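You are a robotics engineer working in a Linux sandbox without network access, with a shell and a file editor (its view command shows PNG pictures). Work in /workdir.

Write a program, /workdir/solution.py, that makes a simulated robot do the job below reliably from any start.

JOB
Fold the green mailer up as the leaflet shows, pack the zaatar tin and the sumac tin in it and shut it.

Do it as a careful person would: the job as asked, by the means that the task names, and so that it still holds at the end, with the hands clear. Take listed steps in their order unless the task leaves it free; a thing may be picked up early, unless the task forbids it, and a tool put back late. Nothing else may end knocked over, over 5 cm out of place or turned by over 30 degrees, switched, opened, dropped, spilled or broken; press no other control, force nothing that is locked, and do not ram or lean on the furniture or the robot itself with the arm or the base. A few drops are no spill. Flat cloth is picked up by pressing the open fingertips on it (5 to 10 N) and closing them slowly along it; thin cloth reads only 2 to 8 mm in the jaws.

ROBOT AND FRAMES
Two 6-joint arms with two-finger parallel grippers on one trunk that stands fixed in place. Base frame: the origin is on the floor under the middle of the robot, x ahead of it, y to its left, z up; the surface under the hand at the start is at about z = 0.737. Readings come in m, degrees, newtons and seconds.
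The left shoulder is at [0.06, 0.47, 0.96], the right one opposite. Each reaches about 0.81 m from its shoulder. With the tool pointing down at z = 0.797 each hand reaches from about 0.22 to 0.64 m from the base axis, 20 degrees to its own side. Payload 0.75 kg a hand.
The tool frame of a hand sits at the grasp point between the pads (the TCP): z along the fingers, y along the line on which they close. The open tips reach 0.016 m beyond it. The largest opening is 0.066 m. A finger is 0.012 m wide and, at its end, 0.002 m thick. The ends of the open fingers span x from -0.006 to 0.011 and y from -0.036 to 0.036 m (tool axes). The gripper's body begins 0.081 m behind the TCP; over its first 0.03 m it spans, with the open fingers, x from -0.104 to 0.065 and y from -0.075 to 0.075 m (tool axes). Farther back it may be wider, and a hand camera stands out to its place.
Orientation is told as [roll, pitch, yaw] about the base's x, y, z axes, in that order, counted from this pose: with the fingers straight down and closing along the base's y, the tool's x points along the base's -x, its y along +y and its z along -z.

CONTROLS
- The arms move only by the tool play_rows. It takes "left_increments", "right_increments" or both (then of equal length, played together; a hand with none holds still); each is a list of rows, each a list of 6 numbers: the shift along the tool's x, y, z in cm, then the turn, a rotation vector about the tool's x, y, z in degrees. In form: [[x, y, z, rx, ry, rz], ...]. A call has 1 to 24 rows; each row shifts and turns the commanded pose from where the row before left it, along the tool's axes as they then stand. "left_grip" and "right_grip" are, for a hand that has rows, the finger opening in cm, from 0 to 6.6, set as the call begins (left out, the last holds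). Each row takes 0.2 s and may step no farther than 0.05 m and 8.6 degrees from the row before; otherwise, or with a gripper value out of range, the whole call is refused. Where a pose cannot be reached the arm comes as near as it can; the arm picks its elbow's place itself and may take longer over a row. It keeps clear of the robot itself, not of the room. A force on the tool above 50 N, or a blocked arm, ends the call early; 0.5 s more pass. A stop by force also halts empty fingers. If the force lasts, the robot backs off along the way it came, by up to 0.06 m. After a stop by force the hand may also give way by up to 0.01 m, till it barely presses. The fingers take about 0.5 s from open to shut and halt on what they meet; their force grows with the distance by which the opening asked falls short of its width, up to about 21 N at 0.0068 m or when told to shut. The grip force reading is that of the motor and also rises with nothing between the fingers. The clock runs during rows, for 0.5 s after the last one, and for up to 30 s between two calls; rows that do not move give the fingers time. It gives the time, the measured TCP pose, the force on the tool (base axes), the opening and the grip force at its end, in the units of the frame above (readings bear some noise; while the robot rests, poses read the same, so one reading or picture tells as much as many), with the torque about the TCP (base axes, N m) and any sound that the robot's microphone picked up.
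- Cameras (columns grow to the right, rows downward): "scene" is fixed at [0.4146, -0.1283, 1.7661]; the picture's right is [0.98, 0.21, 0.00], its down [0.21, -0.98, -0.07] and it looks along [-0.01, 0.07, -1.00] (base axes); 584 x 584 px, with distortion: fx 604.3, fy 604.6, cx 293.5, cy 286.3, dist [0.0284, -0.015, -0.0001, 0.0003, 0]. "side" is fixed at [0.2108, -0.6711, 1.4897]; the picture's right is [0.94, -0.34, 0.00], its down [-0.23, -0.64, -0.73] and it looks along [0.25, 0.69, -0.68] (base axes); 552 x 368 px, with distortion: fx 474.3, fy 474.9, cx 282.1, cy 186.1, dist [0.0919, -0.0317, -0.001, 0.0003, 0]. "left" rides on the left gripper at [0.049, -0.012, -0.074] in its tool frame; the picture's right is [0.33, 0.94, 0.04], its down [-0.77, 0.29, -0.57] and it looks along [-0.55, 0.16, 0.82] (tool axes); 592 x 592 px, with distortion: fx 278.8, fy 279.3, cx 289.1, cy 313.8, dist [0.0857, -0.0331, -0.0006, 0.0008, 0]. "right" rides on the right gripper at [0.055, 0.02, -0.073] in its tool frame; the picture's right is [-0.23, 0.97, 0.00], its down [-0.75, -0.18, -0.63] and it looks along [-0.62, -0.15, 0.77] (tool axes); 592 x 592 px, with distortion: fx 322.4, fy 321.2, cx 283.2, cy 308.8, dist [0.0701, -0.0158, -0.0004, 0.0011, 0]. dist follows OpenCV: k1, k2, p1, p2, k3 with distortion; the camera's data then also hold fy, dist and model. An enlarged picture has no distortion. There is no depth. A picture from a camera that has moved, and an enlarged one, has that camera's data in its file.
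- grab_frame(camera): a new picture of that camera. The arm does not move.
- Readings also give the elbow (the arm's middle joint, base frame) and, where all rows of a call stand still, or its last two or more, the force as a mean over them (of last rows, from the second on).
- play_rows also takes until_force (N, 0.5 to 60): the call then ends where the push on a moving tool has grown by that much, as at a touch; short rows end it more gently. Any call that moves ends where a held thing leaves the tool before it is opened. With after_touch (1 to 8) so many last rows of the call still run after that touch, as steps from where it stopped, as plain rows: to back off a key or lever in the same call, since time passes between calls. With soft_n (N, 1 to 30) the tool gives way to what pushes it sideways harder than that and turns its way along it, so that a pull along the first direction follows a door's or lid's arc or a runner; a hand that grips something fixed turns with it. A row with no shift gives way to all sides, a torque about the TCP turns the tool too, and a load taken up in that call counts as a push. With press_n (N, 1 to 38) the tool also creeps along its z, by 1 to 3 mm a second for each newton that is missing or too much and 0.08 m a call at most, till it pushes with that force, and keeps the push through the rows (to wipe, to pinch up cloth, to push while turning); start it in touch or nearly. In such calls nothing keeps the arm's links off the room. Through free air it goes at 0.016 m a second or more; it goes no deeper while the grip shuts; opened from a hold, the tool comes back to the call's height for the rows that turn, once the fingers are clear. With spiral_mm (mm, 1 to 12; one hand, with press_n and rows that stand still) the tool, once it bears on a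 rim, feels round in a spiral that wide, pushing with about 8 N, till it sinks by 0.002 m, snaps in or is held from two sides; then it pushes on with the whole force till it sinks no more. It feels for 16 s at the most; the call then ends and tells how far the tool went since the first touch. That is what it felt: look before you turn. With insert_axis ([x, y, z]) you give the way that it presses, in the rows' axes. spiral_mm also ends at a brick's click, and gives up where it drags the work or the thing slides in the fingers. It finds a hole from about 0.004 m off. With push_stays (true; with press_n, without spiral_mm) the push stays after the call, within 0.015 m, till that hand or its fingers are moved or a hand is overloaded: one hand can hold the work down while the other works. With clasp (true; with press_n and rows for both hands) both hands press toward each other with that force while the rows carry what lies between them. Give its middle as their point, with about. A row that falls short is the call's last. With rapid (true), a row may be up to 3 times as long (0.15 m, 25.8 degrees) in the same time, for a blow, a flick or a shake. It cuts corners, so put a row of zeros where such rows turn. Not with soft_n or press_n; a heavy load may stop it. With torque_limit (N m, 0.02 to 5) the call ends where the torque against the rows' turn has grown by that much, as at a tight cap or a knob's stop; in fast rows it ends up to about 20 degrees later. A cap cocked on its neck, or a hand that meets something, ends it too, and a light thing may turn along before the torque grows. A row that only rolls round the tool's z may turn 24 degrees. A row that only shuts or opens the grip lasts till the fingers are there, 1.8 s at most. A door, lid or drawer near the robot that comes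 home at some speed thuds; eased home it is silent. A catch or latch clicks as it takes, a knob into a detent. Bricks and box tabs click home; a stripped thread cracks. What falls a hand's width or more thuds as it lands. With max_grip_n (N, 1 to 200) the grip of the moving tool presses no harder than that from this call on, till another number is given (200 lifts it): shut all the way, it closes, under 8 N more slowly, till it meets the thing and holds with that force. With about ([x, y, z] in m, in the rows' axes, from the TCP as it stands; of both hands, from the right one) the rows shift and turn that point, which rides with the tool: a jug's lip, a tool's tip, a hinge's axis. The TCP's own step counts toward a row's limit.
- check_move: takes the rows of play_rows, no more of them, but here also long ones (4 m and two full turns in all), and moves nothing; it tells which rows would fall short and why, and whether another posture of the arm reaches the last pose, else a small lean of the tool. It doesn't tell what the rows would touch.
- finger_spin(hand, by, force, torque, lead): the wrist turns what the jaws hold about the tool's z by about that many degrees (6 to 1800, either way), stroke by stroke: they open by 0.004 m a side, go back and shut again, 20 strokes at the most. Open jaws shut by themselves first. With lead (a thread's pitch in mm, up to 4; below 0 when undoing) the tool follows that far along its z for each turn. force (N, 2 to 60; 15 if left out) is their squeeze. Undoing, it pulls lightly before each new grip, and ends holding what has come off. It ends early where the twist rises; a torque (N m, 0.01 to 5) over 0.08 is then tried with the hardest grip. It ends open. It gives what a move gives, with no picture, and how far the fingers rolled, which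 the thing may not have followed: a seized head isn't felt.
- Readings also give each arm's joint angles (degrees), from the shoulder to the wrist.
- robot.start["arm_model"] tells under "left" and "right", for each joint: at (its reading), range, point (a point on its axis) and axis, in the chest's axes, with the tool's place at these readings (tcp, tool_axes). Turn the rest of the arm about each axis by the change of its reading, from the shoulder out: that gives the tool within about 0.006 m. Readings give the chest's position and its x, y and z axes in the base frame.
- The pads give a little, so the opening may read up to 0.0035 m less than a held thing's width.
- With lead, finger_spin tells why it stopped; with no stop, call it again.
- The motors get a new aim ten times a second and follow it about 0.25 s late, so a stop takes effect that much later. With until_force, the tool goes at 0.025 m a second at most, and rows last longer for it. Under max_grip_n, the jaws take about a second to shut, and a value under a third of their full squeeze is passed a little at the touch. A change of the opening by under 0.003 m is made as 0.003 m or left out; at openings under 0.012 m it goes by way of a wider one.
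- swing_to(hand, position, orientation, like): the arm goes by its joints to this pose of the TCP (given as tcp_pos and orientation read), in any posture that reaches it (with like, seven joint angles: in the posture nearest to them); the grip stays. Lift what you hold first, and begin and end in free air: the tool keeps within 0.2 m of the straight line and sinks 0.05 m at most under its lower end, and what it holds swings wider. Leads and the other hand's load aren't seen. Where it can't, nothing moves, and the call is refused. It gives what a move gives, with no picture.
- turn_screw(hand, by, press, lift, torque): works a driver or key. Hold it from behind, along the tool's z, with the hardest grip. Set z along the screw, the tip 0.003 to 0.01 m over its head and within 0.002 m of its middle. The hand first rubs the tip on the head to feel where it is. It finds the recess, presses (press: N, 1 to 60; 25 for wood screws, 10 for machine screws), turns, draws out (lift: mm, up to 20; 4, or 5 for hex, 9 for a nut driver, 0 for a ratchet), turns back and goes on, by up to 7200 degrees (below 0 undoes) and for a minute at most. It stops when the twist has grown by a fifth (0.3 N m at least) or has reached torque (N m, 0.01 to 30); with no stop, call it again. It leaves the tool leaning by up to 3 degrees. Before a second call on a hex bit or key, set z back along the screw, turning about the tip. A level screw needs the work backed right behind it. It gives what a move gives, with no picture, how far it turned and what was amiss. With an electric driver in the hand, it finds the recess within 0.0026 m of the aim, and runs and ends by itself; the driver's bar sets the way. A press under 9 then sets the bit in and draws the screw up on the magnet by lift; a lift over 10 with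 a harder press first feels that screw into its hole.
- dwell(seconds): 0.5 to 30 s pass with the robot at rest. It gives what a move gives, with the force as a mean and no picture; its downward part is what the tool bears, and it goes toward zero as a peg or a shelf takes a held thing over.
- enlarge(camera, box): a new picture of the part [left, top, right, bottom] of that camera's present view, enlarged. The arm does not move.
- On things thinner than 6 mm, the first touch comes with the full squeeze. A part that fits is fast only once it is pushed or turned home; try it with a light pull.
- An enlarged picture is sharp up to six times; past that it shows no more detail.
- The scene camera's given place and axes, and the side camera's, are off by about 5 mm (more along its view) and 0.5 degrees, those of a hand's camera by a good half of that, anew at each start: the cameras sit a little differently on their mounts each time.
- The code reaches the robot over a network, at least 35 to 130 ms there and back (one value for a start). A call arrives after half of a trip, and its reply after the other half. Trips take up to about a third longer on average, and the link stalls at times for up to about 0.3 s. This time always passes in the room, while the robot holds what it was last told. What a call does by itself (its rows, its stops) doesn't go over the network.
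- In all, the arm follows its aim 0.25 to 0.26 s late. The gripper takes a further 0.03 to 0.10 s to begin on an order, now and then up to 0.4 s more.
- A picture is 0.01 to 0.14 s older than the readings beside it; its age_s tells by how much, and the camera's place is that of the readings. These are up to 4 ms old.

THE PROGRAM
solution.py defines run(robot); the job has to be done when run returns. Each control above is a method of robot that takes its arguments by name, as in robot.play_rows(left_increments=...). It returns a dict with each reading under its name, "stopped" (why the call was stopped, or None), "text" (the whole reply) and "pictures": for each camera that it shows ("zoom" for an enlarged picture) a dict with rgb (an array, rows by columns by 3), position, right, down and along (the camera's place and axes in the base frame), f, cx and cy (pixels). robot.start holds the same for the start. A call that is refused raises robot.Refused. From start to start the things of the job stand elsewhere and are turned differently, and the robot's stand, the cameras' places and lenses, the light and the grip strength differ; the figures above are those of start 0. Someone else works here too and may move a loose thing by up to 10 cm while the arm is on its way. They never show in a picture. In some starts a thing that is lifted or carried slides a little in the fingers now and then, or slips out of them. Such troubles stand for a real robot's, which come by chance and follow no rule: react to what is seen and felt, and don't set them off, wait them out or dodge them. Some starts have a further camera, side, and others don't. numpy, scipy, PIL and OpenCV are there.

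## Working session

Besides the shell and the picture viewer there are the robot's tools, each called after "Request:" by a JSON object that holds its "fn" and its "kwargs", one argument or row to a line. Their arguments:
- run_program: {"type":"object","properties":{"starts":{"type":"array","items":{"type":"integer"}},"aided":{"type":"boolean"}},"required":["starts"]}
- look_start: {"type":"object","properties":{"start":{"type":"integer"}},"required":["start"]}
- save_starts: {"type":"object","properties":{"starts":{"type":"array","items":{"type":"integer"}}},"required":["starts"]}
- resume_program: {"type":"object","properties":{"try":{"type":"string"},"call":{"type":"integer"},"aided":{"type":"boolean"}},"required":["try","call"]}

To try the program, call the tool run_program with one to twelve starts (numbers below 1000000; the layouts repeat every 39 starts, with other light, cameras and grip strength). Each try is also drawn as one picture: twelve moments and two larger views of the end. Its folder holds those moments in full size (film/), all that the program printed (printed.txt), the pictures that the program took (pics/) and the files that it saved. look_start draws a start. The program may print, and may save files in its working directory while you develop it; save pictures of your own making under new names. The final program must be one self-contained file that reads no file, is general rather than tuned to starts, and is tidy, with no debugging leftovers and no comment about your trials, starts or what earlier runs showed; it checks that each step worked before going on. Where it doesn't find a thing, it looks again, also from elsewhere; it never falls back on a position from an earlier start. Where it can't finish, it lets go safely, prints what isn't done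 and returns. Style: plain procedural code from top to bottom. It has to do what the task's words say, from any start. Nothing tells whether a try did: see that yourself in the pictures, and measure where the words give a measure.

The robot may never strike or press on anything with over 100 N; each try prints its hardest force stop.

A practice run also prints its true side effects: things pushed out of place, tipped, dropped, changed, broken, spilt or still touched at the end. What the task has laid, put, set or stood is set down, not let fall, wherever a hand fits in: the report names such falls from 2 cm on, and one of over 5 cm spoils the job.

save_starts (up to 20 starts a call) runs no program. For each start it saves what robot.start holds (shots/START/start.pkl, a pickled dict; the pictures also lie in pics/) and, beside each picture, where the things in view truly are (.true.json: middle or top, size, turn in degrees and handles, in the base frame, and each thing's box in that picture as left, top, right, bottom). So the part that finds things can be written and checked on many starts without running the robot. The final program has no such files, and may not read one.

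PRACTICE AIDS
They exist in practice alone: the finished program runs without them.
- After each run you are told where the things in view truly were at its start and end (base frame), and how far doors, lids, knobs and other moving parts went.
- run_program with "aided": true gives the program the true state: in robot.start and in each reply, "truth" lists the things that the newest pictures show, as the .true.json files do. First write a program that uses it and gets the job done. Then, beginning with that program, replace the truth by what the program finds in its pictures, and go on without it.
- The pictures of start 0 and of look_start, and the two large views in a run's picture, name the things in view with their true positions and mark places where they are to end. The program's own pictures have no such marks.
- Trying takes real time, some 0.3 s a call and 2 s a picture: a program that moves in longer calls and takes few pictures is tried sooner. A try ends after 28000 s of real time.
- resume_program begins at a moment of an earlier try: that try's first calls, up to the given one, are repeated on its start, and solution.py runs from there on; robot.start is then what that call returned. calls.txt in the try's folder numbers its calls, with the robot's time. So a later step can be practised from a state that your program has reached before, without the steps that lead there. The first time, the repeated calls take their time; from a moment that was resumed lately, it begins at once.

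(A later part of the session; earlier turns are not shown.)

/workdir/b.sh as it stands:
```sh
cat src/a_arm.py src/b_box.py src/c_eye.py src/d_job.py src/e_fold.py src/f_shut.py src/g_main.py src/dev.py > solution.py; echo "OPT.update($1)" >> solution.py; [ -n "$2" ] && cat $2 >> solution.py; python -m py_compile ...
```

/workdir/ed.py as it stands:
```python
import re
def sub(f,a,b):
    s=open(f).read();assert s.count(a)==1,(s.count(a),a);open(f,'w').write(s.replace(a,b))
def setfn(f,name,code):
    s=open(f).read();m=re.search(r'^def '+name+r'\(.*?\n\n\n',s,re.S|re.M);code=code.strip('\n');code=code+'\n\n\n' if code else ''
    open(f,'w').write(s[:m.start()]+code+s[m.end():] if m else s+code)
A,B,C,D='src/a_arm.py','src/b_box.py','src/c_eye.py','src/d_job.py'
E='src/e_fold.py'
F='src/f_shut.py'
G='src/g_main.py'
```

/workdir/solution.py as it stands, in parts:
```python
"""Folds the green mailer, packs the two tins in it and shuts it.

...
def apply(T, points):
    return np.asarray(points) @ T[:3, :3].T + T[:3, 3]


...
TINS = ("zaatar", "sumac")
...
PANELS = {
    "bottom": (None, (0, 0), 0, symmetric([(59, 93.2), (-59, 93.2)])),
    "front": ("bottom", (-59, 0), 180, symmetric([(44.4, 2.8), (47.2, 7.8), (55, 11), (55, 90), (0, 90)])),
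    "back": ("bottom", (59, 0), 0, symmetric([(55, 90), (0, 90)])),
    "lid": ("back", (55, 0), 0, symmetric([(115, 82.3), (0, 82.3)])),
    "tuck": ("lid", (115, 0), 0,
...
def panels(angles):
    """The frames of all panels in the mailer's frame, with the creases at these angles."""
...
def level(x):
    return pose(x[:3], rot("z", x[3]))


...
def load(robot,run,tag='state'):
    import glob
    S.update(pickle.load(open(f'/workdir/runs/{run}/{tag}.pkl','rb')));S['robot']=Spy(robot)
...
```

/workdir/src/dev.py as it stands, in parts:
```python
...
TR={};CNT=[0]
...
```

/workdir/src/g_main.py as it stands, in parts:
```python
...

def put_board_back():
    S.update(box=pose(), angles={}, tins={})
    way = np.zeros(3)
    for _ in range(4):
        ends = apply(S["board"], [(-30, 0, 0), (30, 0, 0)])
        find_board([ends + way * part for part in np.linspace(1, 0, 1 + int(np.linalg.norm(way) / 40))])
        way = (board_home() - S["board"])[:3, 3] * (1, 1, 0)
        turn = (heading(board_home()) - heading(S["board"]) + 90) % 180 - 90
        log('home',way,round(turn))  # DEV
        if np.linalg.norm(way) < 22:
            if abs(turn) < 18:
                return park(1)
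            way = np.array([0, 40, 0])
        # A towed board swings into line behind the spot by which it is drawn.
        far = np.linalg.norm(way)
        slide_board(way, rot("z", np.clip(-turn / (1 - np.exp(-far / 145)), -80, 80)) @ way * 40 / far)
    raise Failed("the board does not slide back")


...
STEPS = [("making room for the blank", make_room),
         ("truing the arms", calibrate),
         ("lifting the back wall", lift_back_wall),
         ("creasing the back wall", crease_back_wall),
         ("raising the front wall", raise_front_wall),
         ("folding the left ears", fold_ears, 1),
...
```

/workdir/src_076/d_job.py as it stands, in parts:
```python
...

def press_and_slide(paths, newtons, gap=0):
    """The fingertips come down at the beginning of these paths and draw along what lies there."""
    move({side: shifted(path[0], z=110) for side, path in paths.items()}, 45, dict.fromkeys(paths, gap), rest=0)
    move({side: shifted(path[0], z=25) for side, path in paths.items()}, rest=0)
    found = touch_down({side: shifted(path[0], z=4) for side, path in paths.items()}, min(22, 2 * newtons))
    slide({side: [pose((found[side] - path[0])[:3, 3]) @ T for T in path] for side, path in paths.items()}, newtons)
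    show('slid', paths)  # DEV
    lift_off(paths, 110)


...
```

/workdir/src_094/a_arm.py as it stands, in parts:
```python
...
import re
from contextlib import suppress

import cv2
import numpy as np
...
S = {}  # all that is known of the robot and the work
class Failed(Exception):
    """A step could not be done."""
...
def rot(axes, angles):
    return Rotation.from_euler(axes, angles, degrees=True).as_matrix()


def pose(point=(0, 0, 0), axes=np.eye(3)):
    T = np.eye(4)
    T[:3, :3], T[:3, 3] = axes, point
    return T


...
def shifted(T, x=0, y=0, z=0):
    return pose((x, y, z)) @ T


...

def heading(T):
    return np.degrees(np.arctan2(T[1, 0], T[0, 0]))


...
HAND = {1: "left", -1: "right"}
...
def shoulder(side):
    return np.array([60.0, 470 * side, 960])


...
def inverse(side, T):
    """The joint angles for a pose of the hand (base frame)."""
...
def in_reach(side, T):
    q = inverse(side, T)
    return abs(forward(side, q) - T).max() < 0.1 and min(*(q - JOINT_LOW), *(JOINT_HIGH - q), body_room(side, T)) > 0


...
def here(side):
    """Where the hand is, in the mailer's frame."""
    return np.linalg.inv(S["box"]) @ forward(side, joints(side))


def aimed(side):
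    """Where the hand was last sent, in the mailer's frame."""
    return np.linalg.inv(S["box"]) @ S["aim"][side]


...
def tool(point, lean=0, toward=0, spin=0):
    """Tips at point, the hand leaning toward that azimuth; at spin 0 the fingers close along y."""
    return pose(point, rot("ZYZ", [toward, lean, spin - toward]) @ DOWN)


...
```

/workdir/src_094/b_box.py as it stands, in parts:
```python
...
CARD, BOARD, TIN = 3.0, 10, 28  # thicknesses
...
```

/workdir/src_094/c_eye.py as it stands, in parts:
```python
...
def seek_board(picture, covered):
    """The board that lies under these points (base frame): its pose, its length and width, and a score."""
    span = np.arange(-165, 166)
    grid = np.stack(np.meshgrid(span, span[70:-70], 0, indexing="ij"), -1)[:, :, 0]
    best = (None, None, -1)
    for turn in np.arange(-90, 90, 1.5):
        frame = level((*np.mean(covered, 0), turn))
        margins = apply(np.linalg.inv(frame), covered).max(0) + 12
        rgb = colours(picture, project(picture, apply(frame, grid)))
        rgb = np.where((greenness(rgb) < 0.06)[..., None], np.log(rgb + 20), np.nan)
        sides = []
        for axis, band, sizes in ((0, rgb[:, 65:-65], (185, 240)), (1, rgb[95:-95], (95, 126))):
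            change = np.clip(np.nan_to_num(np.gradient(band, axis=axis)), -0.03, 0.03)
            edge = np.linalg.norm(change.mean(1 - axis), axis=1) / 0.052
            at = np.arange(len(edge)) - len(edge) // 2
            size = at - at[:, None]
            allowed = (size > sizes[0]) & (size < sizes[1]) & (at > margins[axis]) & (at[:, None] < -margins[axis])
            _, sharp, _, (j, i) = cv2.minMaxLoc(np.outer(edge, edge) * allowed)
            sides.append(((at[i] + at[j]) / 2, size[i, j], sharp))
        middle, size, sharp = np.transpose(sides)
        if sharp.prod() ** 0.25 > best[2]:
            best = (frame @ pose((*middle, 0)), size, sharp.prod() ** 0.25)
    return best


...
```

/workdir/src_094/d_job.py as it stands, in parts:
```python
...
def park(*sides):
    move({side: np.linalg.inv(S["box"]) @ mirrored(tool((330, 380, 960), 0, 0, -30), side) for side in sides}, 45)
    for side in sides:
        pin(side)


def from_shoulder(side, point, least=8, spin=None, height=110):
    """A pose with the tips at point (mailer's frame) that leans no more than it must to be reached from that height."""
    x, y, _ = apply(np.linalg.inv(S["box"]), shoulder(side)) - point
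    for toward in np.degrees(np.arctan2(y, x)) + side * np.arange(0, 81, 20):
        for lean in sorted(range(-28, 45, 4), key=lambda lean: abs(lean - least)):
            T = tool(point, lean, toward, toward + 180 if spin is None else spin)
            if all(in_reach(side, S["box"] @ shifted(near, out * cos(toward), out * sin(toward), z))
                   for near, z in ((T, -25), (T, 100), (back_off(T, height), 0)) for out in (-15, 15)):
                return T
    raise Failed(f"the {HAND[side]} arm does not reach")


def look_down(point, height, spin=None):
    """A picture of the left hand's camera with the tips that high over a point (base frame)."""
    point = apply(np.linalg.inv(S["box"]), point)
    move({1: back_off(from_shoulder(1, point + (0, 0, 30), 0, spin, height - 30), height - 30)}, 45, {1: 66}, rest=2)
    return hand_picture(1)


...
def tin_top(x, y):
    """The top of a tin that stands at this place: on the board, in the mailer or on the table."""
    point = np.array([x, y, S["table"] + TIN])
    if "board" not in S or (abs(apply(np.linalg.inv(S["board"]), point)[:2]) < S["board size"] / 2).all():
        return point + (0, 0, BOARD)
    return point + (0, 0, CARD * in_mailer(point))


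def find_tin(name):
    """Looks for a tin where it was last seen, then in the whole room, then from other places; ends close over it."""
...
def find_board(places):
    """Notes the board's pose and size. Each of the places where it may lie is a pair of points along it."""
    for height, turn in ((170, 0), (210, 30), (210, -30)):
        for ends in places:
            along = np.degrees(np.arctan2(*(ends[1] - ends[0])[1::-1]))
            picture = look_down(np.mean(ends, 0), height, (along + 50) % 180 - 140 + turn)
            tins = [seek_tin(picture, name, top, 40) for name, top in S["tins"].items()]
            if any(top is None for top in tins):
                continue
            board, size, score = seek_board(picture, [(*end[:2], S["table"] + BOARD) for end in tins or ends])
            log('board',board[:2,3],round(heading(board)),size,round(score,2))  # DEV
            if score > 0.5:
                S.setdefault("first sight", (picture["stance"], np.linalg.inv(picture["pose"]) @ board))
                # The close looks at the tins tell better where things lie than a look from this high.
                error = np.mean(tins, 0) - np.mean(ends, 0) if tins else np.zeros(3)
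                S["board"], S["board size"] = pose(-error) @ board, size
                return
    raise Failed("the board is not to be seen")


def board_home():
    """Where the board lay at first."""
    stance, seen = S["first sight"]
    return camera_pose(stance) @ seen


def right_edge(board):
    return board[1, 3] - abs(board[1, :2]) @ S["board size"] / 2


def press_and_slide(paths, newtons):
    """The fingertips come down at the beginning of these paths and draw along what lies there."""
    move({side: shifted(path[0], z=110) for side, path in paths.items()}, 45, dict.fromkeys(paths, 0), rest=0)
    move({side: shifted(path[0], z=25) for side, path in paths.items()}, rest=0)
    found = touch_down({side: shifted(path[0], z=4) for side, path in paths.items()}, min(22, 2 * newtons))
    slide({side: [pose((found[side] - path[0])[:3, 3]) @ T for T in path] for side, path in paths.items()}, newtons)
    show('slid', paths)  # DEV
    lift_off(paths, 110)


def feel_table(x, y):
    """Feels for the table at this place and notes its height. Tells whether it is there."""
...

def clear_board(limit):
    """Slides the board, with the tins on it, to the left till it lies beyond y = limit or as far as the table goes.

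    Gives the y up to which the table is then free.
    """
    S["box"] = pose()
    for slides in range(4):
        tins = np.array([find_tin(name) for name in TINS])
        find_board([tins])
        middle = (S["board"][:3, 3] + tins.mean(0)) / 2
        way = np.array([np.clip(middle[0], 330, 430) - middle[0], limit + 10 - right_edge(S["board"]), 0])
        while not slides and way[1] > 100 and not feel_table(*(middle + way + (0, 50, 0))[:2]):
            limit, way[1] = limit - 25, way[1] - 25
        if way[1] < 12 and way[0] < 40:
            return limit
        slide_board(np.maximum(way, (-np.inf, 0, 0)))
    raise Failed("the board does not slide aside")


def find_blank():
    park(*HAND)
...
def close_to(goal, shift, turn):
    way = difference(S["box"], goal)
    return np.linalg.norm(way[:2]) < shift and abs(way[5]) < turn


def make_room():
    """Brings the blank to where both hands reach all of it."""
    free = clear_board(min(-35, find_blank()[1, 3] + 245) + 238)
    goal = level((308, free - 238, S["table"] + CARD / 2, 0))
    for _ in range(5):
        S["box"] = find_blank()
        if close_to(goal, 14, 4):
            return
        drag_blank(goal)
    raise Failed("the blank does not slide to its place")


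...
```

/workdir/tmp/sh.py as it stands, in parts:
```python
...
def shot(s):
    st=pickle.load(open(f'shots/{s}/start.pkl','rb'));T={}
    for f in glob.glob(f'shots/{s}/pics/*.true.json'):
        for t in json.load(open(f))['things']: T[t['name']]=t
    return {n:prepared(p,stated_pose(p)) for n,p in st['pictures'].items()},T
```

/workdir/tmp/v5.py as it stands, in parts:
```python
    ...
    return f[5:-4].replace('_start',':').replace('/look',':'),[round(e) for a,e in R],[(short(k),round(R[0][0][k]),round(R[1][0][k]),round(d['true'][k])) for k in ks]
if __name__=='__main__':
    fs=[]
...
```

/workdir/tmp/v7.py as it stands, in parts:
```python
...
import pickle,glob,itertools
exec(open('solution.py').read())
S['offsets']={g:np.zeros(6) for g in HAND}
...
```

```bash
cd /workdir && cat > tmp/b1.py <<'EOF'
import json,glob
exec(open('solution.py').read())
def layout(s):
    T={}
    for f in glob.glob(f'shots/{s}/pics/*.true.json'):
        d=json.load(open(f));d=d if isinstance(d,list) else d.get('things',d.get('truth'))
        for t in d: T[t['name']]=t
    return T
if __name__=='__main__':
  fr=panels({})
  for s in range(39):
    T=layout(s);b=[t for n,t in T.items() if 'board' in n];m=T['green mailer']
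    if not b: print(s,'none');continue
    b=b[0];sz=np.array(b['size'][:2])*1000;h=b['yaw']+90*(sz[1]>sz[0]);h=(h+90)%180-90;sz=np.sort(sz)[::-1]
    B=level((*np.array(b['centre'])*1000,h));M=level((*np.array(m['centre'])*1000,m['yaw']+90))
    pts=apply(np.linalg.inv(M)@B,[(x,-sz[1]/2,0) for x in(-34,34)])
    gap=min(-cv2.pointPolygonTest(apply(fr[n],[(x,y,0) for x,y in PANELS[n][3]])[:,:2].astype('f4'),tuple(map(float,p[:2])),True) for n in PANELS for p in pts)
    tins=[apply(np.linalg.inv(B),np.array(T[n+' tin']['centre'])*1000)[:2].round().astype(int).tolist() for n in TINS if n+' tin' in T]
    print(s,*B[:2,3].round().astype(int),'h',round(h),'my',round(M[1,3]),'gap',round(gap),str(tins).replace(' ',''),end=' | ' if s%2==0 else '\n')
EOF
python tmp/b1.py
```

```text
0 412 132 h 12 my -146 gap 11 [[38,-7],[-57,27]] | 1 360 198 h -24 my -118 gap 61 [[39,5],[-30,-11]]
2 324 178 h -7 my -83 gap 39 [[-41,-19],[56,-22]] | 3 435 166 h -31 my -135 gap 45 [[-38,-7],[34,0]]
4 none
5 474 146 h -16 my -140 gap 52 [[-62,-22],[34,4]]
6 381 155 h 4 my -193 gap 77 [[-56,-12],[63,20]] | 7 346 138 h 5 my -164 gap 49 [[-55,9],[31,2]]
8 403 137 h -32 my -161 gap 68 [[57,9],[-36,6]] | 9 376 82 h -21 my -244 gap 72 [[-44,-11],[52,20]]
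10 365 133 h -28 my -228 gap 84 [[56,13],[-54,-15]] | 11 415 178 h -3 my -102 gap 19 [[24,6],[-65,-2]]
12 329 125 h -3 my -210 gap 72 [[60,-13],[-40,6]] | 13 383 55 h 5 my -273 gap 64 [[45,-27],[-54,27]]
14 376 86 h -5 my -231 gap 49 [[27,3],[-51,26]] | 15 353 195 h 20 my -96 gap 22 [[-47,20],[28,0]]
16 356 206 h -30 my -166 gap 98 [[30,10],[-62,6]] | 17 270 296 h 10 my 20 gap 37 [[-42,5],[26,12]]
18 350 128 h 17 my -174 gap 50 [[-45,-21],[30,6]] | 19 433 36 h 2 my -246 gap 17 [[-76,11],[27,-14]]
20 379 214 h 10 my -73 gap 8 [[-48,-10],[28,17]] | 21 383 209 h 4 my -129 gap 67 [[-60,22],[61,11]]
22 416 7 h 11 my -294 gap 36 [[-71,-17],[39,-20]] | 23 351 53 h 30 my -259 gap 48 [[-41,18],[29,-3]]
24 243 253 h 65 my -36 gap 68 [[66,12],[-40,1]] | 25 303 146 h 4 my -141 gap 18 [[-48,-9],[53,-24]]
26 369 148 h 8 my -183 gap 59 [[-43,-15],[39,-21]] | 27 328 286 h -10 my -68 gap 80 [[-45,-10],[25,14]]
28 387 0 h -7 my -265 gap 38 [[26,-1],[-42,-10]] | 29 337 112 h 9 my -263 gap 104 [[52,-28],[-39,-14]]
30 none
31 372 28 h -14 my -259 gap 32 [[63,-26],[-49,21]]
32 340 245 h 16 my -71 gap 44 [[29,19],[-44,-10]] | 33 377 -19 h 74 my -340 gap 82 [[52,24],[-33,1]]
34 338 67 h 0 my -253 gap 51 [[-56,-23],[61,-25]] | 35 357 82 h 0 my -214 gap 50 [[45,16],[-55,-8]]
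36 none
37 355 98 h -4 my -220 gap 81 [[-46,-8],[39,10]]
38 338 54 h -12 my -230 gap 19 [[-44,5],[66,7]] | 
```

```bash
cd /workdir && cat > tmp/x.py <<'EOF'
def tboard(tag):
    r=S['robot'].grab_frame(camera='left');r2=S['robot'].grab_frame(camera='scene')
    b=[t for n,t in TR.items() if 'board' in n][0];sz=np.array(b['size'][:2])*1000;h=b['yaw']+90*(sz[1]>sz[0]);h=(h+90)%180-90
    B=level((*np.array(b['centre'])*1000,h));H=S['box']@here(1)
    print(tag,'B',B[:3,3].round(),round(h),b.get('tilt'),'old'*(b['n']!=CNT[0]),'tip',apply(np.linalg.inv(B),H[:3,3]).round(),'hd',round(heading(H)),'z',H[:2,2].round(2).tolist(),'e',(here(1)-aimed(1))[:3,3].round(),S['reply']['left_wrist_force'],[apply(np.linalg.inv(B),np.array(TR[n+' tin']['centre'])*1000)[:2].round().astype(int).tolist() for n in TINS])
_move=move
def move(*a,**k):
    import inspect
    _move(*a,**k)
    if inspect.stack()[1].function=='slide': tboard('s')
_slide=slide
def slide(*a):
    tboard('0');_slide(*a);S['ns']=S.get('ns',0)+1
    if S['ns']>1: raise SystemExit
def make_room():
    clear_board(min(-35, find_blank()[1, 3] + 245) + 238)
STEPS[0]=('x',make_room)
EOF
sed -i "/log('sl',/d" src/a_arm.py; sh b.sh "stop=1,last=0" tmp/x.py
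```

```text
(no output)
```

Request:
{"fn": "run_program", "kwargs": {
  "starts": [1,20],
  "aided": true
}}

```text
start 1: the program ran to its end; ended at 61 s after 107 calls; force stops 0; side effects: tin board was pushed out of place; picture: runs/098_start1/film.png
truly, at the start (base frame, m): green mailer middle [0.263, -0.118, 0.745], turned -92.0 degrees; zaatar tin middle [0.398, 0.187, 0.768], turned 45.0 degrees; green mailer inside top [0.267, -0.119, 0.746], turned -92.0 degrees; sumac tin middle [0.328, 0.2, 0.768], turned 21.0 degrees; green mailer back wall middle [0.35, -0.121, 0.745], turned to -0.0 degrees (shut 90.0, open 0.0); narrow beech board middle [0.36, 0.198, 0.749], turned -114.0 degrees; green mailer left back ear middle [0.351, -0.005, 0.745], turned to 0.0 degrees (shut 90.0, open 0.0); green mailer lid middle [0.435, -0.123, 0.745], turned to -0.0 degrees (shut 90.0, open 0.0); green mailer left outer wall middle [0.266, 0.003, 0.745], turned to -0.0 degrees (shut 90.0, open 0.0); green mailer left lid wing middle [0.439, -0.021, 0.745], turned to 0.0 degrees (shut 90.0, open 0.0); green mailer right back ear middle [0.345, -0.237, 0.745], turned to 0.0 degrees (shut 90.0, open 0.0); green mailer left wall top middle [0.267, 0.033, 0.745], turned to 0.0 degrees (shut 90.0, open 0.0); green mailer right lid wing middle [0.433, -0.225, 0.745], turned to 0.0 degrees (shut 90.0, open 0.0); green mailer right outer wall middle [0.26, -0.239, 0.745], turned to -0.0 degrees (shut 90.0, open 0.0); green mailer front wall middle [0.177, -0.116, 0.745], turned to -0.0 degrees (shut 90.0, open 0.0); green mailer tuck flap middle [0.516, -0.125, 0.745], turned to -0.0 degrees (shut 90.0, open 0.0)
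truly, at the end (base frame, m): green mailer middle [0.263, -0.118, 0.745], turned -92.0 degrees; zaatar tin middle [0.37, 0.297, 0.768], turned 73.0 degrees; green mailer inside top [0.267, -0.119, 0.746], turned -92.0 degrees; sumac tin middle [0.302, 0.276, 0.768], turned 49.0 degrees; narrow beech board middle [0.331, 0.29, 0.749], turned -87.0 degrees; green mailer right inner wall middle [0.258, -0.301, 0.745], turned to 0.0 degrees (shut 90.0, open 0.0); green mailer right wall top middle [0.259, -0.27, 0.745], turned to 0.0 degrees (shut 90.0, open 0.0); green mailer right back ear middle [0.345, -0.237, 0.745], turned to 0.0 degrees (shut 90.0, open 0.0); green mailer right outer wall middle [0.26, -0.239, 0.745], turned to -0.0 degrees (shut 90.0, open 0.0); green mailer right lid wing middle [0.433, -0.225, 0.745], turned to 0.0 degrees (shut 90.0, open 0.0); green mailer right front ear middle [0.175, -0.232, 0.745], turned to -0.0 degrees (shut 90.0, open 0.0); green mailer left inner wall middle [0.268, 0.064, 0.745], turned to 0.0 degrees (shut 90.0, open 0.0); green mailer left wall top middle [0.267, 0.033, 0.745], turned to 0.0 degrees (shut 90.0, open 0.0); green mailer back wall middle [0.35, -0.121, 0.745], turned to -0.0 degrees (shut 90.0, open 0.0); green mailer lid middle [0.435, -0.123, 0.745], turned to -0.0 degrees (shut 90.0, open 0.0); green mailer left back ear middle [0.351, -0.005, 0.745], turned to 0.0 degrees (shut 90.0, open 0.0)
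truly, parts that move: green mailer back wall turns from 90 (shut) to 0 (open) degrees: -0 at the start, -0 to -0 on the way, -0 at the end; green mailer left back ear turns from 90 (shut) to 0 (open) degrees: 0 at the start, 0 to 0 on the way, 0 at the end; green mailer lid turns from 90 (shut) to 0 (open) degrees: -0 at the start, -0 to -0 on the way, -0 at the end; green mailer left outer wall turns from 90 (shut) to 0 (open) degrees: -0 at the start, -0 to -0 on the way, -0 at the end; green mailer left lid wing turns from 90 (shut) to 0 (open) degrees: 0 at the start, 0 to 0 on the way, 0 at the end; green mailer right back ear turns from 90 (shut) to 0 (open) degrees: 0 at the start, 0 to 0 on the way, 0 at the end; green mailer left wall top turns from 90 (shut) to 0 (open) degrees: 0 at the start, 0 to 0 on the way, 0 at the end; green mailer right lid wing turns from 90 (shut) to 0 (open) degrees: 0 at the start, 0 to 0 on the way, 0 at the end
0 B [360. 198. 748.] -24 0  tip [ 66. -47.   7.] hd 140 z [0.09, -0.09] e [-0. -0. -0.] [-5.2, 4.6, 20.1] [[39, 5], [-30, -11]]
s B [360. 201. 748.] -24 0  tip [ 66. -47.   7.] hd 139 z [0.1, -0.08] e [-0.  3. -0.] [3.9, -9.5, 9.9] [[38, 6], [-30, -10]]
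s B [357. 224. 748.] -21 0  tip [ 67. -46.   7.] hd 139 z [0.1, -0.07] e [ 1.  6. -0.] [5.2, -8.5, 9.4] [[38, 6], [-30, -11]]
s B [352. 241. 748.] -16 0  tip [ 66. -47.   7.] hd 140 z [0.11, -0.07] e [ 1.  5. -0.] [5.3, -9.8, 9.2] [[38, 6], [-30, -11]]
s B [345. 259. 748.] -9 0  tip [ 66. -49.   7.] hd 139 z [0.11, -0.07] e [ 1.  5. -0.] [4.3, -9.2, 8.6] [[39, 5], [-30, -12]]
s B [338. 276. 748.] -4 0  tip [ 67. -48.   7.] hd 139 z [0.11, -0.07] e [ 0.  4. -0.] [5.6, -8.1, 9.1] [[39, 5], [-29, -12]]
s B [331. 290. 748.] 3 0  tip [ 67. -49.   7.] hd 139 z [0.11, -0.06] e [-1.  4. -0.] [5.0, -8.7, 9.4] [[38, 5], [-30, -12]]
s B [331. 290. 748.] 3 0  tip [ 67. -49.   6.] hd 139 z [0.11, -0.06] e [-1.  7. -1.] [-10.1, 3.8, 23.9] [[38, 5], [-30, -12]]

start 20: the program ran to its end; ended at 66 s after 117 calls; force stops 0; side effects: tin board is still touched; picture: runs/098_start20/film.png
truly, at the start (base frame, m): green mailer middle [0.361, -0.073, 0.735], turned -74.0 degrees; zaatar tin middle [0.333, 0.196, 0.759], turned -164.0 degrees; green mailer inside top [0.365, -0.072, 0.737], turned -74.0 degrees; sumac tin middle [0.404, 0.236, 0.759], turned -119.0 degrees; green mailer front wall middle [0.278, -0.097, 0.735], turned to 0.0 degrees (shut 90.0, open 0.0); narrow beech board middle [0.379, 0.214, 0.739], turned -80.0 degrees; green mailer back wall middle [0.444, -0.048, 0.735], turned to -0.0 degrees (shut 90.0, open 0.0); green mailer right outer wall middle [0.395, -0.189, 0.735], turned to -0.0 degrees (shut 90.0, open 0.0); green mailer right front ear middle [0.312, -0.208, 0.735], turned to -0.0 degrees (shut 90.0, open 0.0); green mailer left outer wall middle [0.327, 0.043, 0.735], turned to -0.0 degrees (shut 90.0, open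 0.0); green mailer left front ear middle [0.247, 0.015, 0.735], turned to -0.0 degrees (shut 90.0, open 0.0); green mailer right wall top middle [0.404, -0.219, 0.735], turned to 0.0 degrees (shut 90.0, open 0.0); green mailer right back ear middle [0.476, -0.16, 0.735], turned to 0.0 degrees (shut 90.0, open 0.0); green mailer left wall top middle [0.319, 0.073, 0.735], turned to 0.0 degrees (shut 90.0, open 0.0); green mailer left back ear middle [0.41, 0.062, 0.735], turned to 0.0 degrees (shut 90.0, open 0.0); green mailer left inner wall middle [0.31, 0.102, 0.735], turned to 0.0 degrees (shut 90.0, open 0.0)
truly, at the end (base frame, m): green mailer middle [0.361, -0.073, 0.735], turned -74.0 degrees; zaatar tin middle [0.322, 0.266, 0.759], turned -171.0 degrees; green mailer inside top [0.365, -0.072, 0.737], turned -74.0 degrees; sumac tin middle [0.412, 0.28, 0.759], turned -130.0 degrees; narrow beech board middle [0.383, 0.264, 0.739], turned -91.0 degrees; green mailer left inner wall middle [0.31, 0.102, 0.735], turned to 0.0 degrees (shut 90.0, open 0.0); green mailer left wall top middle [0.319, 0.073, 0.735], turned to 0.0 degrees (shut 90.0, open 0.0); green mailer left back ear middle [0.41, 0.062, 0.735], turned to 0.0 degrees (shut 90.0, open 0.0); green mailer left outer wall middle [0.327, 0.043, 0.735], turned to -0.0 degrees (shut 90.0, open 0.0); green mailer left lid wing middle [0.499, 0.074, 0.735], turned to 0.0 degrees (shut 90.0, open 0.0); green mailer left front ear middle [0.247, 0.015, 0.735], turned to -0.0 degrees (shut 90.0, open 0.0); green mailer right inner wall middle [0.412, -0.248, 0.735], turned to 0.0 degrees (shut 90.0, open 0.0); lunch carrier frame middle [0.585, 0.435, 0.815], turned -32.0 degrees; green mailer right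 front ear middle [0.312, -0.208, 0.735], turned to -0.0 degrees (shut 90.0, open 0.0); green mailer right wall top middle [0.404, -0.219, 0.735], turned to 0.0 degrees (shut 90.0, open 0.0); green mailer back wall middle [0.444, -0.048, 0.735], turned to -0.0 degrees (shut 90.0, open 0.0)
truly, parts that move: green mailer front wall turns from 90 (shut) to 0 (open) degrees: 0 at the start, 0 to 0 on the way, 0 at the end; green mailer back wall turns from 90 (shut) to 0 (open) degrees: -0 at the start, -0 to -0 on the way, -0 at the end; green mailer right outer wall turns from 90 (shut) to 0 (open) degrees: -0 at the start, -0 to -0 on the way, -0 at the end; green mailer right front ear turns from 90 (shut) to 0 (open) degrees: -0 at the start, -0 to -0 on the way, -0 at the end; green mailer left outer wall turns from 90 (shut) to 0 (open) degrees: -0 at the start, -0 to -0 on the way, -0 at the end; green mailer left front ear turns from 90 (shut) to 0 (open) degrees: -0 at the start, -0 to -0 on the way, -0 at the end; green mailer right wall top turns from 90 (shut) to 0 (open) degrees: 0 at the start, 0 to 0 on the way, 0 at the end; green mailer right back ear turns from 90 (shut) to 0 (open) degrees: 0 at the start, 0 to 0 on the way, 0 at the end
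0 B [379. 214. 739.] 10 0  tip [ -8. -34.   6.] hd 142 z [0.1, -0.09] e [0. 0. 0.] [5.4, -4.1, 11.2] [[-48, -10], [28, 17]]
s B [379. 214. 739.] 10 0  tip [ -8. -32.   6.] hd 141 z [0.1, -0.09] e [-1.  3. -0.] [4.3, -8.7, 9.0] [[-48, -9], [28, 17]]
s B [379. 224. 739.] 9 0  tip [ -7. -24.   6.] hd 141 z [0.1, -0.07] e [-1.  4.  0.] [4.7, -8.4, 8.9] [[-52, -6], [29, 17]]
s B [381. 233. 739.] 5 0  tip [ -6. -20.   6.] hd 140 z [0.11, -0.07] e [-1.  2. -0.] [4.5, -8.6, 10.4] [[-53, -5], [29, 18]]
s B [384. 245. 739.] 1 0  tip [ -7. -14.   6.] hd 141 z [0.11, -0.07] e [ 1.  4. -0.] [4.6, -7.4, 8.7] [[-54, -5], [28, 17]]
s B [383. 255. 739.] 0 0  tip [-7. -9.  6.] hd 141 z [0.11, -0.07] e [-1.  3. -0.] [4.1, -7.3, 9.9] [[-55, -3], [29, 17]]
s B [383. 263. 739.] 0 0  tip [-7. -4.  6.] hd 140 z [0.11, -0.07] e [-1. -0. -0.] [3.4, -8.9, 10.6] [[-57, -3], [29, 16]]
s B [383. 263. 739.] 0 0  tip [-7. -3.  6.] hd 140 z [0.11, -0.07] e [-2.  0. -0.] [0.5, -7.4, 9.9] [[-57, -3], [29, 16]]
0 B [383. 263. 739.] 0 0  tip [-20. -31.   6.] hd 143 z [0.11, -0.08] e [-0.  0.  0.] [7.2, -4.3, 8.7] [[-57, -3], [29, 16]]
s B [383. 263. 739.] 0 0  tip [-20. -30.   6.] hd 142 z [0.11, -0.08] e [-0.  2.  0.] [1.6, -5.2, 11.4] [[-57, -3], [29, 16]]
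s B [383. 263. 739.] 0 0  tip [-20. -28.   6.] hd 142 z [0.11, -0.08] e [-0.  1. -0.] [3.9, -7.9, 9.2] [[-57, -3], [29, 16]]
s B [383. 263. 739.] 0 0  tip [-20. -25.   6.] hd 142 z [0.11, -0.07] e [-1.  2. -0.] [3.5, -8.9, 8.5] [[-58, -2], [29, 17]]
s B [383. 263. 739.] 0 0  tip [-20. -22.   6.] hd 142 z [0.11, -0.07] e [-1.  1.  0.] [3.2, -9.1, 9.6] [[-59, -1], [29, 17]]
s B [383. 263. 739.] -1 0  tip [-21. -19.   6.] hd 142 z [0.11, -0.07] e [-1.  2.  0.] [3.8, -8.2, 9.4] [[-60, 0], [29, 18]]
s B [383. 264. 739.] -1 0  tip [-20. -18.   6.] hd 142 z [0.11, -0.07] e [-1.  2.  0.] [3.5, -8.3, 9.0] [[-61, 0], [29, 17]]
s B [383. 264. 739.] -1 0  tip [-20. -18.   6.] hd 142 z [0.1, -0.07] e [-2.  4. -0.] [-9.5, 2.9, 25.4] [[-61, 1], [29, 17]]
```

```bash
cd /workdir && ls shots | tr '\n' ' '; cat > tmp/b2.py <<'EOF'
exec(open('tmp/b1.py').read().split("if __name__")[0])
import os
for s in sorted(map(int,os.listdir('shots'))):
    T=layout(s);o=[]
    for n,t in T.items():
        if 'mailer' in n or n.endswith(' tin') or 'board' in n: continue
        c=np.array(t.get('centre',t.get('top')))*1000
        if c[0]<640 and c[1]>100: o.append(f"{n[:14]}{c[:2].round().astype(int).tolist()}{(np.array(t.get('size',[0]))*1000).round().astype(int).tolist()}".replace(' ',''))
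    if o: print(s,*o,end=' | ')
EOF
python tmp/b2.py
```

```text
0 1 10 11 12 13 14 15 16 17 18 19 2 20 21 22 23 24 25 26 27 28 29 3 30 31 32 33 34 35 36 37 38 4 5 6 7 8 9 17 lunchcarrier[454,588][189,133,188] | 24 spraybottle[479,541][111,58,270] | 
```

Request:
{"fn": "save_starts", "kwargs": {
  "starts": [56,63,1008]
}}

```text
shots/56: start.pkl, pics/000_scene.true.json, pics/000_right.true.json, pics/000_left.true.json, pics/000_side.true.json
shots/63: start.pkl, pics/000_scene.true.json, pics/000_right.true.json, pics/000_left.true.json, pics/000_side.true.json
shots/1008: start.pkl, pics/000_scene.true.json, pics/000_right.true.json, pics/000_left.true.json, pics/000_side.true.json
```

```bash
cd /workdir && cat > tmp/b2.py <<'EOF'
exec(open('tmp/b1.py').read().split("if __name__")[0])
for s in (17,56,24,63,33,1008):
    T=layout(s);o=[]
    for n,t in sorted(T.items()):
        if 'mailer ' in n or 'zaatar' in n: continue
        c=np.array(t.get('centre',t.get('top')))*1000
        o.append(f"{n[:12]}{c.round().astype(int).tolist()}{(np.array(t.get('size',[0]))*1000).round().astype(int).tolist()}".replace(' ',''))
    print(s,*o)
EOF
python tmp/b2.py
```

```text
17 greenmailer[304,20,733][186,118,3] lunchcarrie[454,588,826][189,133,188] narrowbeech[270,296,736][116,210,10] sumactin[294,312,755][53,53,28]
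56 greenmailer[304,20,733][186,118,3] lunchcarrie[454,588,826][189,133,188] sumactin[294,312,755][53,53,28]
24 greenmailer[341,-36,748][186,118,3] narrowbeech[243,253,752][116,213,10] spraybottle[479,541,881][111,58,270] sumactin[225,217,771][53,53,28]
63 greenmailer[341,-36,748][186,118,3] sumactin[225,217,771][53,53,28]
33 greenmailer[305,-340,747][186,118,3] narrowbeech[377,-19,751][111,221,11] sumactin[367,-50,771][56,56,29]
1008 greenmailer[305,-340,747][186,118,3] narrowbeech[377,-19,751][111,221,11] sumactin[367,-50,771][56,56,29]
```

```bash
cd /workdir && cat > tmp/e.py <<'EOF'
from ed import *
sub(A,'''def heading(T):
    return np.degrees(np.arctan2(T[1, 0], T[0, 0]))
''','''def azimuth(vector):
    return np.degrees(np.arctan2(vector[1], vector[0]))


def heading(T):
    return azimuth(T[:, 0])
''')
sub(D,'''    x, y, _ = apply(np.linalg.inv(S["box"]), shoulder(side)) - point
    for toward in np.degrees(np.arctan2(y, x)) + side * np.arange(0, 81, 20):''','''    for toward in azimuth(apply(np.linalg.inv(S["box"]), shoulder(side)) - point) + side * np.arange(0, 81, 20):''')
sub(D,'''            along = np.degrees(np.arctan2(*(ends[1] - ends[0])[1::-1]))
            picture = look_down(np.mean(ends, 0), height, (along + 50) % 180 - 140 + turn)''','''            picture = look_down(np.mean(ends, 0), height, (azimuth(ends[1] - ends[0]) + 50) % 180 - 140 + turn)''')
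sub(D,'''def press_and_slide(paths, newtons):''','''def press_and_slide(paths, newtons, gap=0):''')
sub(D,'''45, dict.fromkeys(paths, 0), rest=0)''','''45, dict.fromkeys(paths, gap), rest=0)''')
sub(D,'''min(22, 2 * newtons))''','''newtons + 8)''')
setfn(D,'slide_board','''
def board_weight():
    """The middle of the weight of the board and the tins on it."""
    return np.mean([S["board"][:3, 3]] * 2 + list(S["tins"].values()), 0)


def drag_board(way):
    """Slides the board by a free spot near its middle, but off its left end, which may jut over the table's edge."""
    spots = np.mgrid[-120:121:3, -60:61:3, :1].reshape(3, -1).T
    margin, spots = (S["board size"] / 2 - abs(spots[:, :2])).min(1), apply(S["board"], spots)
    room = np.min([margin] + [np.linalg.norm((spots - top)[:, :2], axis=1) - 36 for top in S["tins"].values()], 0)
    x, y = (spots - board_weight()).T[:2]
    near_trunk = np.maximum(280 - spots[:, 0] - min(way[0], 0), 0)
    spot = spots[np.argmax(np.minimum(room, 16) - np.hypot(x, y / 2) / 8 - np.maximum(y, 0) / 3 - near_trunk / 5)]
    spin = azimuth(spot + way / 2 - shoulder(1))
    press_and_slide({1: [from_shoulder(1, spot + way * part, 8, spin) for part in np.linspace(0, 1, 6)]}, 20)
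    return way


def slide_board(way, turn=0):
    """Pushes the board about that way with two fingers against its edge, or drags it where they don't get there.

    Gives the way that it has gone.
    """
    quarters, far = round((azimuth(way) - heading(S["board"])) / 90), np.linalg.norm(way)
    frame, turn = S["board"] @ level((0, 0, -BOARD, 90 * quarters)), np.clip(turn, -far / 8, far / 8)
    drift = np.clip(azimuth(way @ frame[:3, :3]) - turn / 2, -14, 14)
    behind = -S["board size"][quarters % 2] / 2 - 8, apply(np.linalg.inv(frame), board_weight())[1], 0
    frames = [frame @ pose((-18, 0, 0))]
    frames += [frame @ level((*rot("z", drift + turn * part / 2)[:, 0] * far * part, turn * part)) for part in np.linspace(0, 1, 6)]
    for lean, spin in product(sorted(range(-22, 23, 4), key=lambda lean: abs(lean - (15 if S["tins"] else -7))), (0, 180)):
        path = [T @ tool(behind, lean, 180, spin) for T in frames]
        rolls = [inverse(1, T)[5] for T in path]
        if np.ptp(rolls) < 180 and all(in_reach(1, shifted(T, z=z)) for T in path for z in (-15, 110)):
            break
    else:
        return drag_board(way)
    log('push',way,quarters,lean,spin)  # DEV
    if S["tins"]:  # the arm is not trued yet and feels its way along the table
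        press_and_slide({1: path}, 3, 66)
    else:
        work(1, [shifted(path[0], z=110), shifted(path[0], z=25)], 40, 66, rest=0)
        work(1, [shifted(T, z=4) for T in path], 10, force=frame[:3, 0])
        lift_off([1], 110)
    return (frames[-1] - frame)[:3, 3]
''')
setfn(D,'clear_board','''
def clear_board(limit):
    """Slides the board, with the tins on it, to the left till it lies beyond y = limit or as far as the table goes.

    Gives the y up to which the table is then free.
    """
    S["box"] = pose()
    for slides in range(5):
        tins = np.array([find_tin(name) for name in TINS])
        find_board([tins])
        middle = board_weight()
        way = np.array([np.clip(middle[0], 330, 430) - middle[0], limit + 10 - right_edge(S["board"]), 0])
        while not slides and way[1] > 100 and not feel_table(*(middle + way + (0, 50, 0))[:2]):
            limit, way[1] = limit - 25, way[1] - 25
        if way[1] < 12 and way[0] < 40:
            return limit
        gone = slide_board(np.maximum(way, (-np.inf, 0, 0)))
        S["tins"] = {name: top + gone for name, top in S["tins"].items()}
    raise Failed("the board does not slide aside")
''')
sub(D,'close_to(goal, 14, 4)','close_to(goal, 14, 6)')
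setfn(G,'put_board_back','''
def put_board_back():
    S.update(box=pose(), angles={}, tins={})
    gone = np.zeros(3)
    for _ in range(5):
        ends = apply(S["board"], [(-30, 0, 0), (30, 0, 0)])
        find_board([ends + gone * part for part in np.linspace(1, 0, 1 + int(np.linalg.norm(gone) / 40))])
        way = (board_home() - S["board"])[:3, 3] * (1, 1, 0)
        turn = (heading(board_home()) - heading(S["board"]) + 90) % 180 - 90
        log('home',way,round(turn))  # DEV
        if np.linalg.norm(way) < 25:
            if abs(turn) < 22:
                return park(1)
            way = np.array([80, 0, 0])  # it can only be turned on a way
        gone = slide_board(way, turn)
    raise Failed("the board does not slide back")
''')
sub(A,'from contextlib import suppress\n','from contextlib import suppress\nfrom itertools import product\n')
sub(C,'''            _, sharp, _, (j, i) = cv2.minMaxLoc(np.outer(edge, edge) * allowed)''','''            likely = 1 / (1 + ((size - S["board size"][axis]) / 40) ** 2) if "board" in S else 1
            _, sharp, _, (j, i) = cv2.minMaxLoc(np.outer(edge, edge) * allowed * likely)''')
EOF
PYTHONPATH=. python tmp/e.py; sh b.sh ""; cat > tmp/b3.py <<'EOF'
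exec(open('tmp/b1.py').read().split("if __name__")[0])
S['offsets']={g:np.zeros(6) for g in HAND};S['box']=pose()
def press_and_slide(*a): pass
def work(*a,**k): pass
def lift_off(*a): pass
def log(t,way,q,lean,spin): O.append(f'p{lean},{spin}')
_d=drag_board
def drag_board(w): O.append('DRAG');return _d(w)
for s in range(39):
    T=layout(s);b=[t for n,t in T.items() if 'board' in n];m=T['green mailer'];O=[]
    if not b: continue
    b=b[0];sz=np.array(b['size'][:2])*1000;h=b['yaw']+90*(sz[1]>sz[0]);h=(h+90)%180-90;S['board size']=np.sort(sz)[::-1]
    B=S['board']=level((*np.array(b['centre'][:2])*1000,752,h));S['tins']={n:np.array(T[n+' tin']['centre'])*1000 for n in TINS if n+' tin' in T}
    limit=min(-35,m['centre'][1]*1000+245)+238
    for i in range(5):
        mid=board_weight();way=np.array([np.clip(mid[0],330,430)-mid[0],limit+10-right_edge(S['board']),0])
        if way[1]<12 and way[0]<40: break
        g=slide_board(np.maximum(way,(-np.inf,0,0)));S['board']=pose(g)@S['board'];S['tins']={n:t+g for n,t in S['tins'].items()}
    O.append(str(S['board'][:2,3].round().astype(int).tolist()).replace(' ',''));S['tins']={}
    for i in range(5):
        way=(B-S['board'])[:3,3]
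        if np.linalg.norm(way)<25: break
        S['board']=pose(slide_board(way))@S['board']
    print(s,*O,end=' | ')
EOF
python tmp/b3.py
```

```text
0 p10,0 [412,286] p-6,0 | 1 p14,0 [379,304] p-6,0 | 2 p14,0 [328,277] p-6,0 | 3 p14,0 [479,311] p-6,0 | 5 p14,0 [479,300] p-6,0 | 6 p14,0 [381,276] p-6,0 | 7 p14,0 [346,279] p-6,0 | 8 p14,0 [458,306] p-6,0 | 9 p14,0 [403,300] p-6,0 | 10 p14,0 [409,310] p-6,0 | 11 p14,0 [415,274] p-6,0 | 12 p14,0 [329,271] p-6,0 | 13 p-2,0 [383,273] p-6,0 | 14 p10,0 [376,281] p-6,0 | 15 p14,0 [342,296] p-6,0 | 16 p14,0 [386,310] p-6,0 | 17 DRAG [334,296] p-6,0 | 18 p14,0 [341,297] p-6,0 | 19 p-14,0 [433,272] p-6,0 | 20 p14,0 [379,289] p-6,0 | 21 p14,0 [383,275] p-6,0 | 22 p-22,0 [416,274] p-6,0 | 23 p-2,180 DRAG [335,317] p-6,0 p-6,0 | 24 DRAG [330,334] p-6,0 | 25 p14,0 [327,280] p-6,0 | 26 p14,0 [369,282] p-6,0 | 27 [328,286] | 28 p-18,0 [387,284] p-6,0 | 29 p14,0 [337,284] p-6,0 | 31 p-2,0 [372,293] p-6,0 | 32 p14,0 [338,294] p-6,0 | 33 DRAG [377,275] p-6,0 | 34 p10,0 [338,272] p-6,0 | 35 p10,0 [357,272] p-6,0 | 37 p14,0 [355,274] p-6,0 | 38 p10,0 [338,288] p-6,0 | 
```

```bash
cd /workdir && cat > tmp/e.py <<'EOF'
from ed import *
sub(D,'newtons + 8)','min(22, 2 * newtons + 4))')
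EOF
PYTHONPATH=. python tmp/e.py; cat > tmp/x.py <<'EOF'
def only_board():
    print('limit',clear_board(min(-35, find_blank()[1, 3] + 245) + 238))
    print(*[re.sub(r' +|box\[.*?\]',' ',l.strip()) for l in open('log.txt')],sep='|')
STEPS[0]=('x',only_board)
EOF
sh b.sh "stop=1,last=0" tmp/x.py
```

```text
(no output)
```

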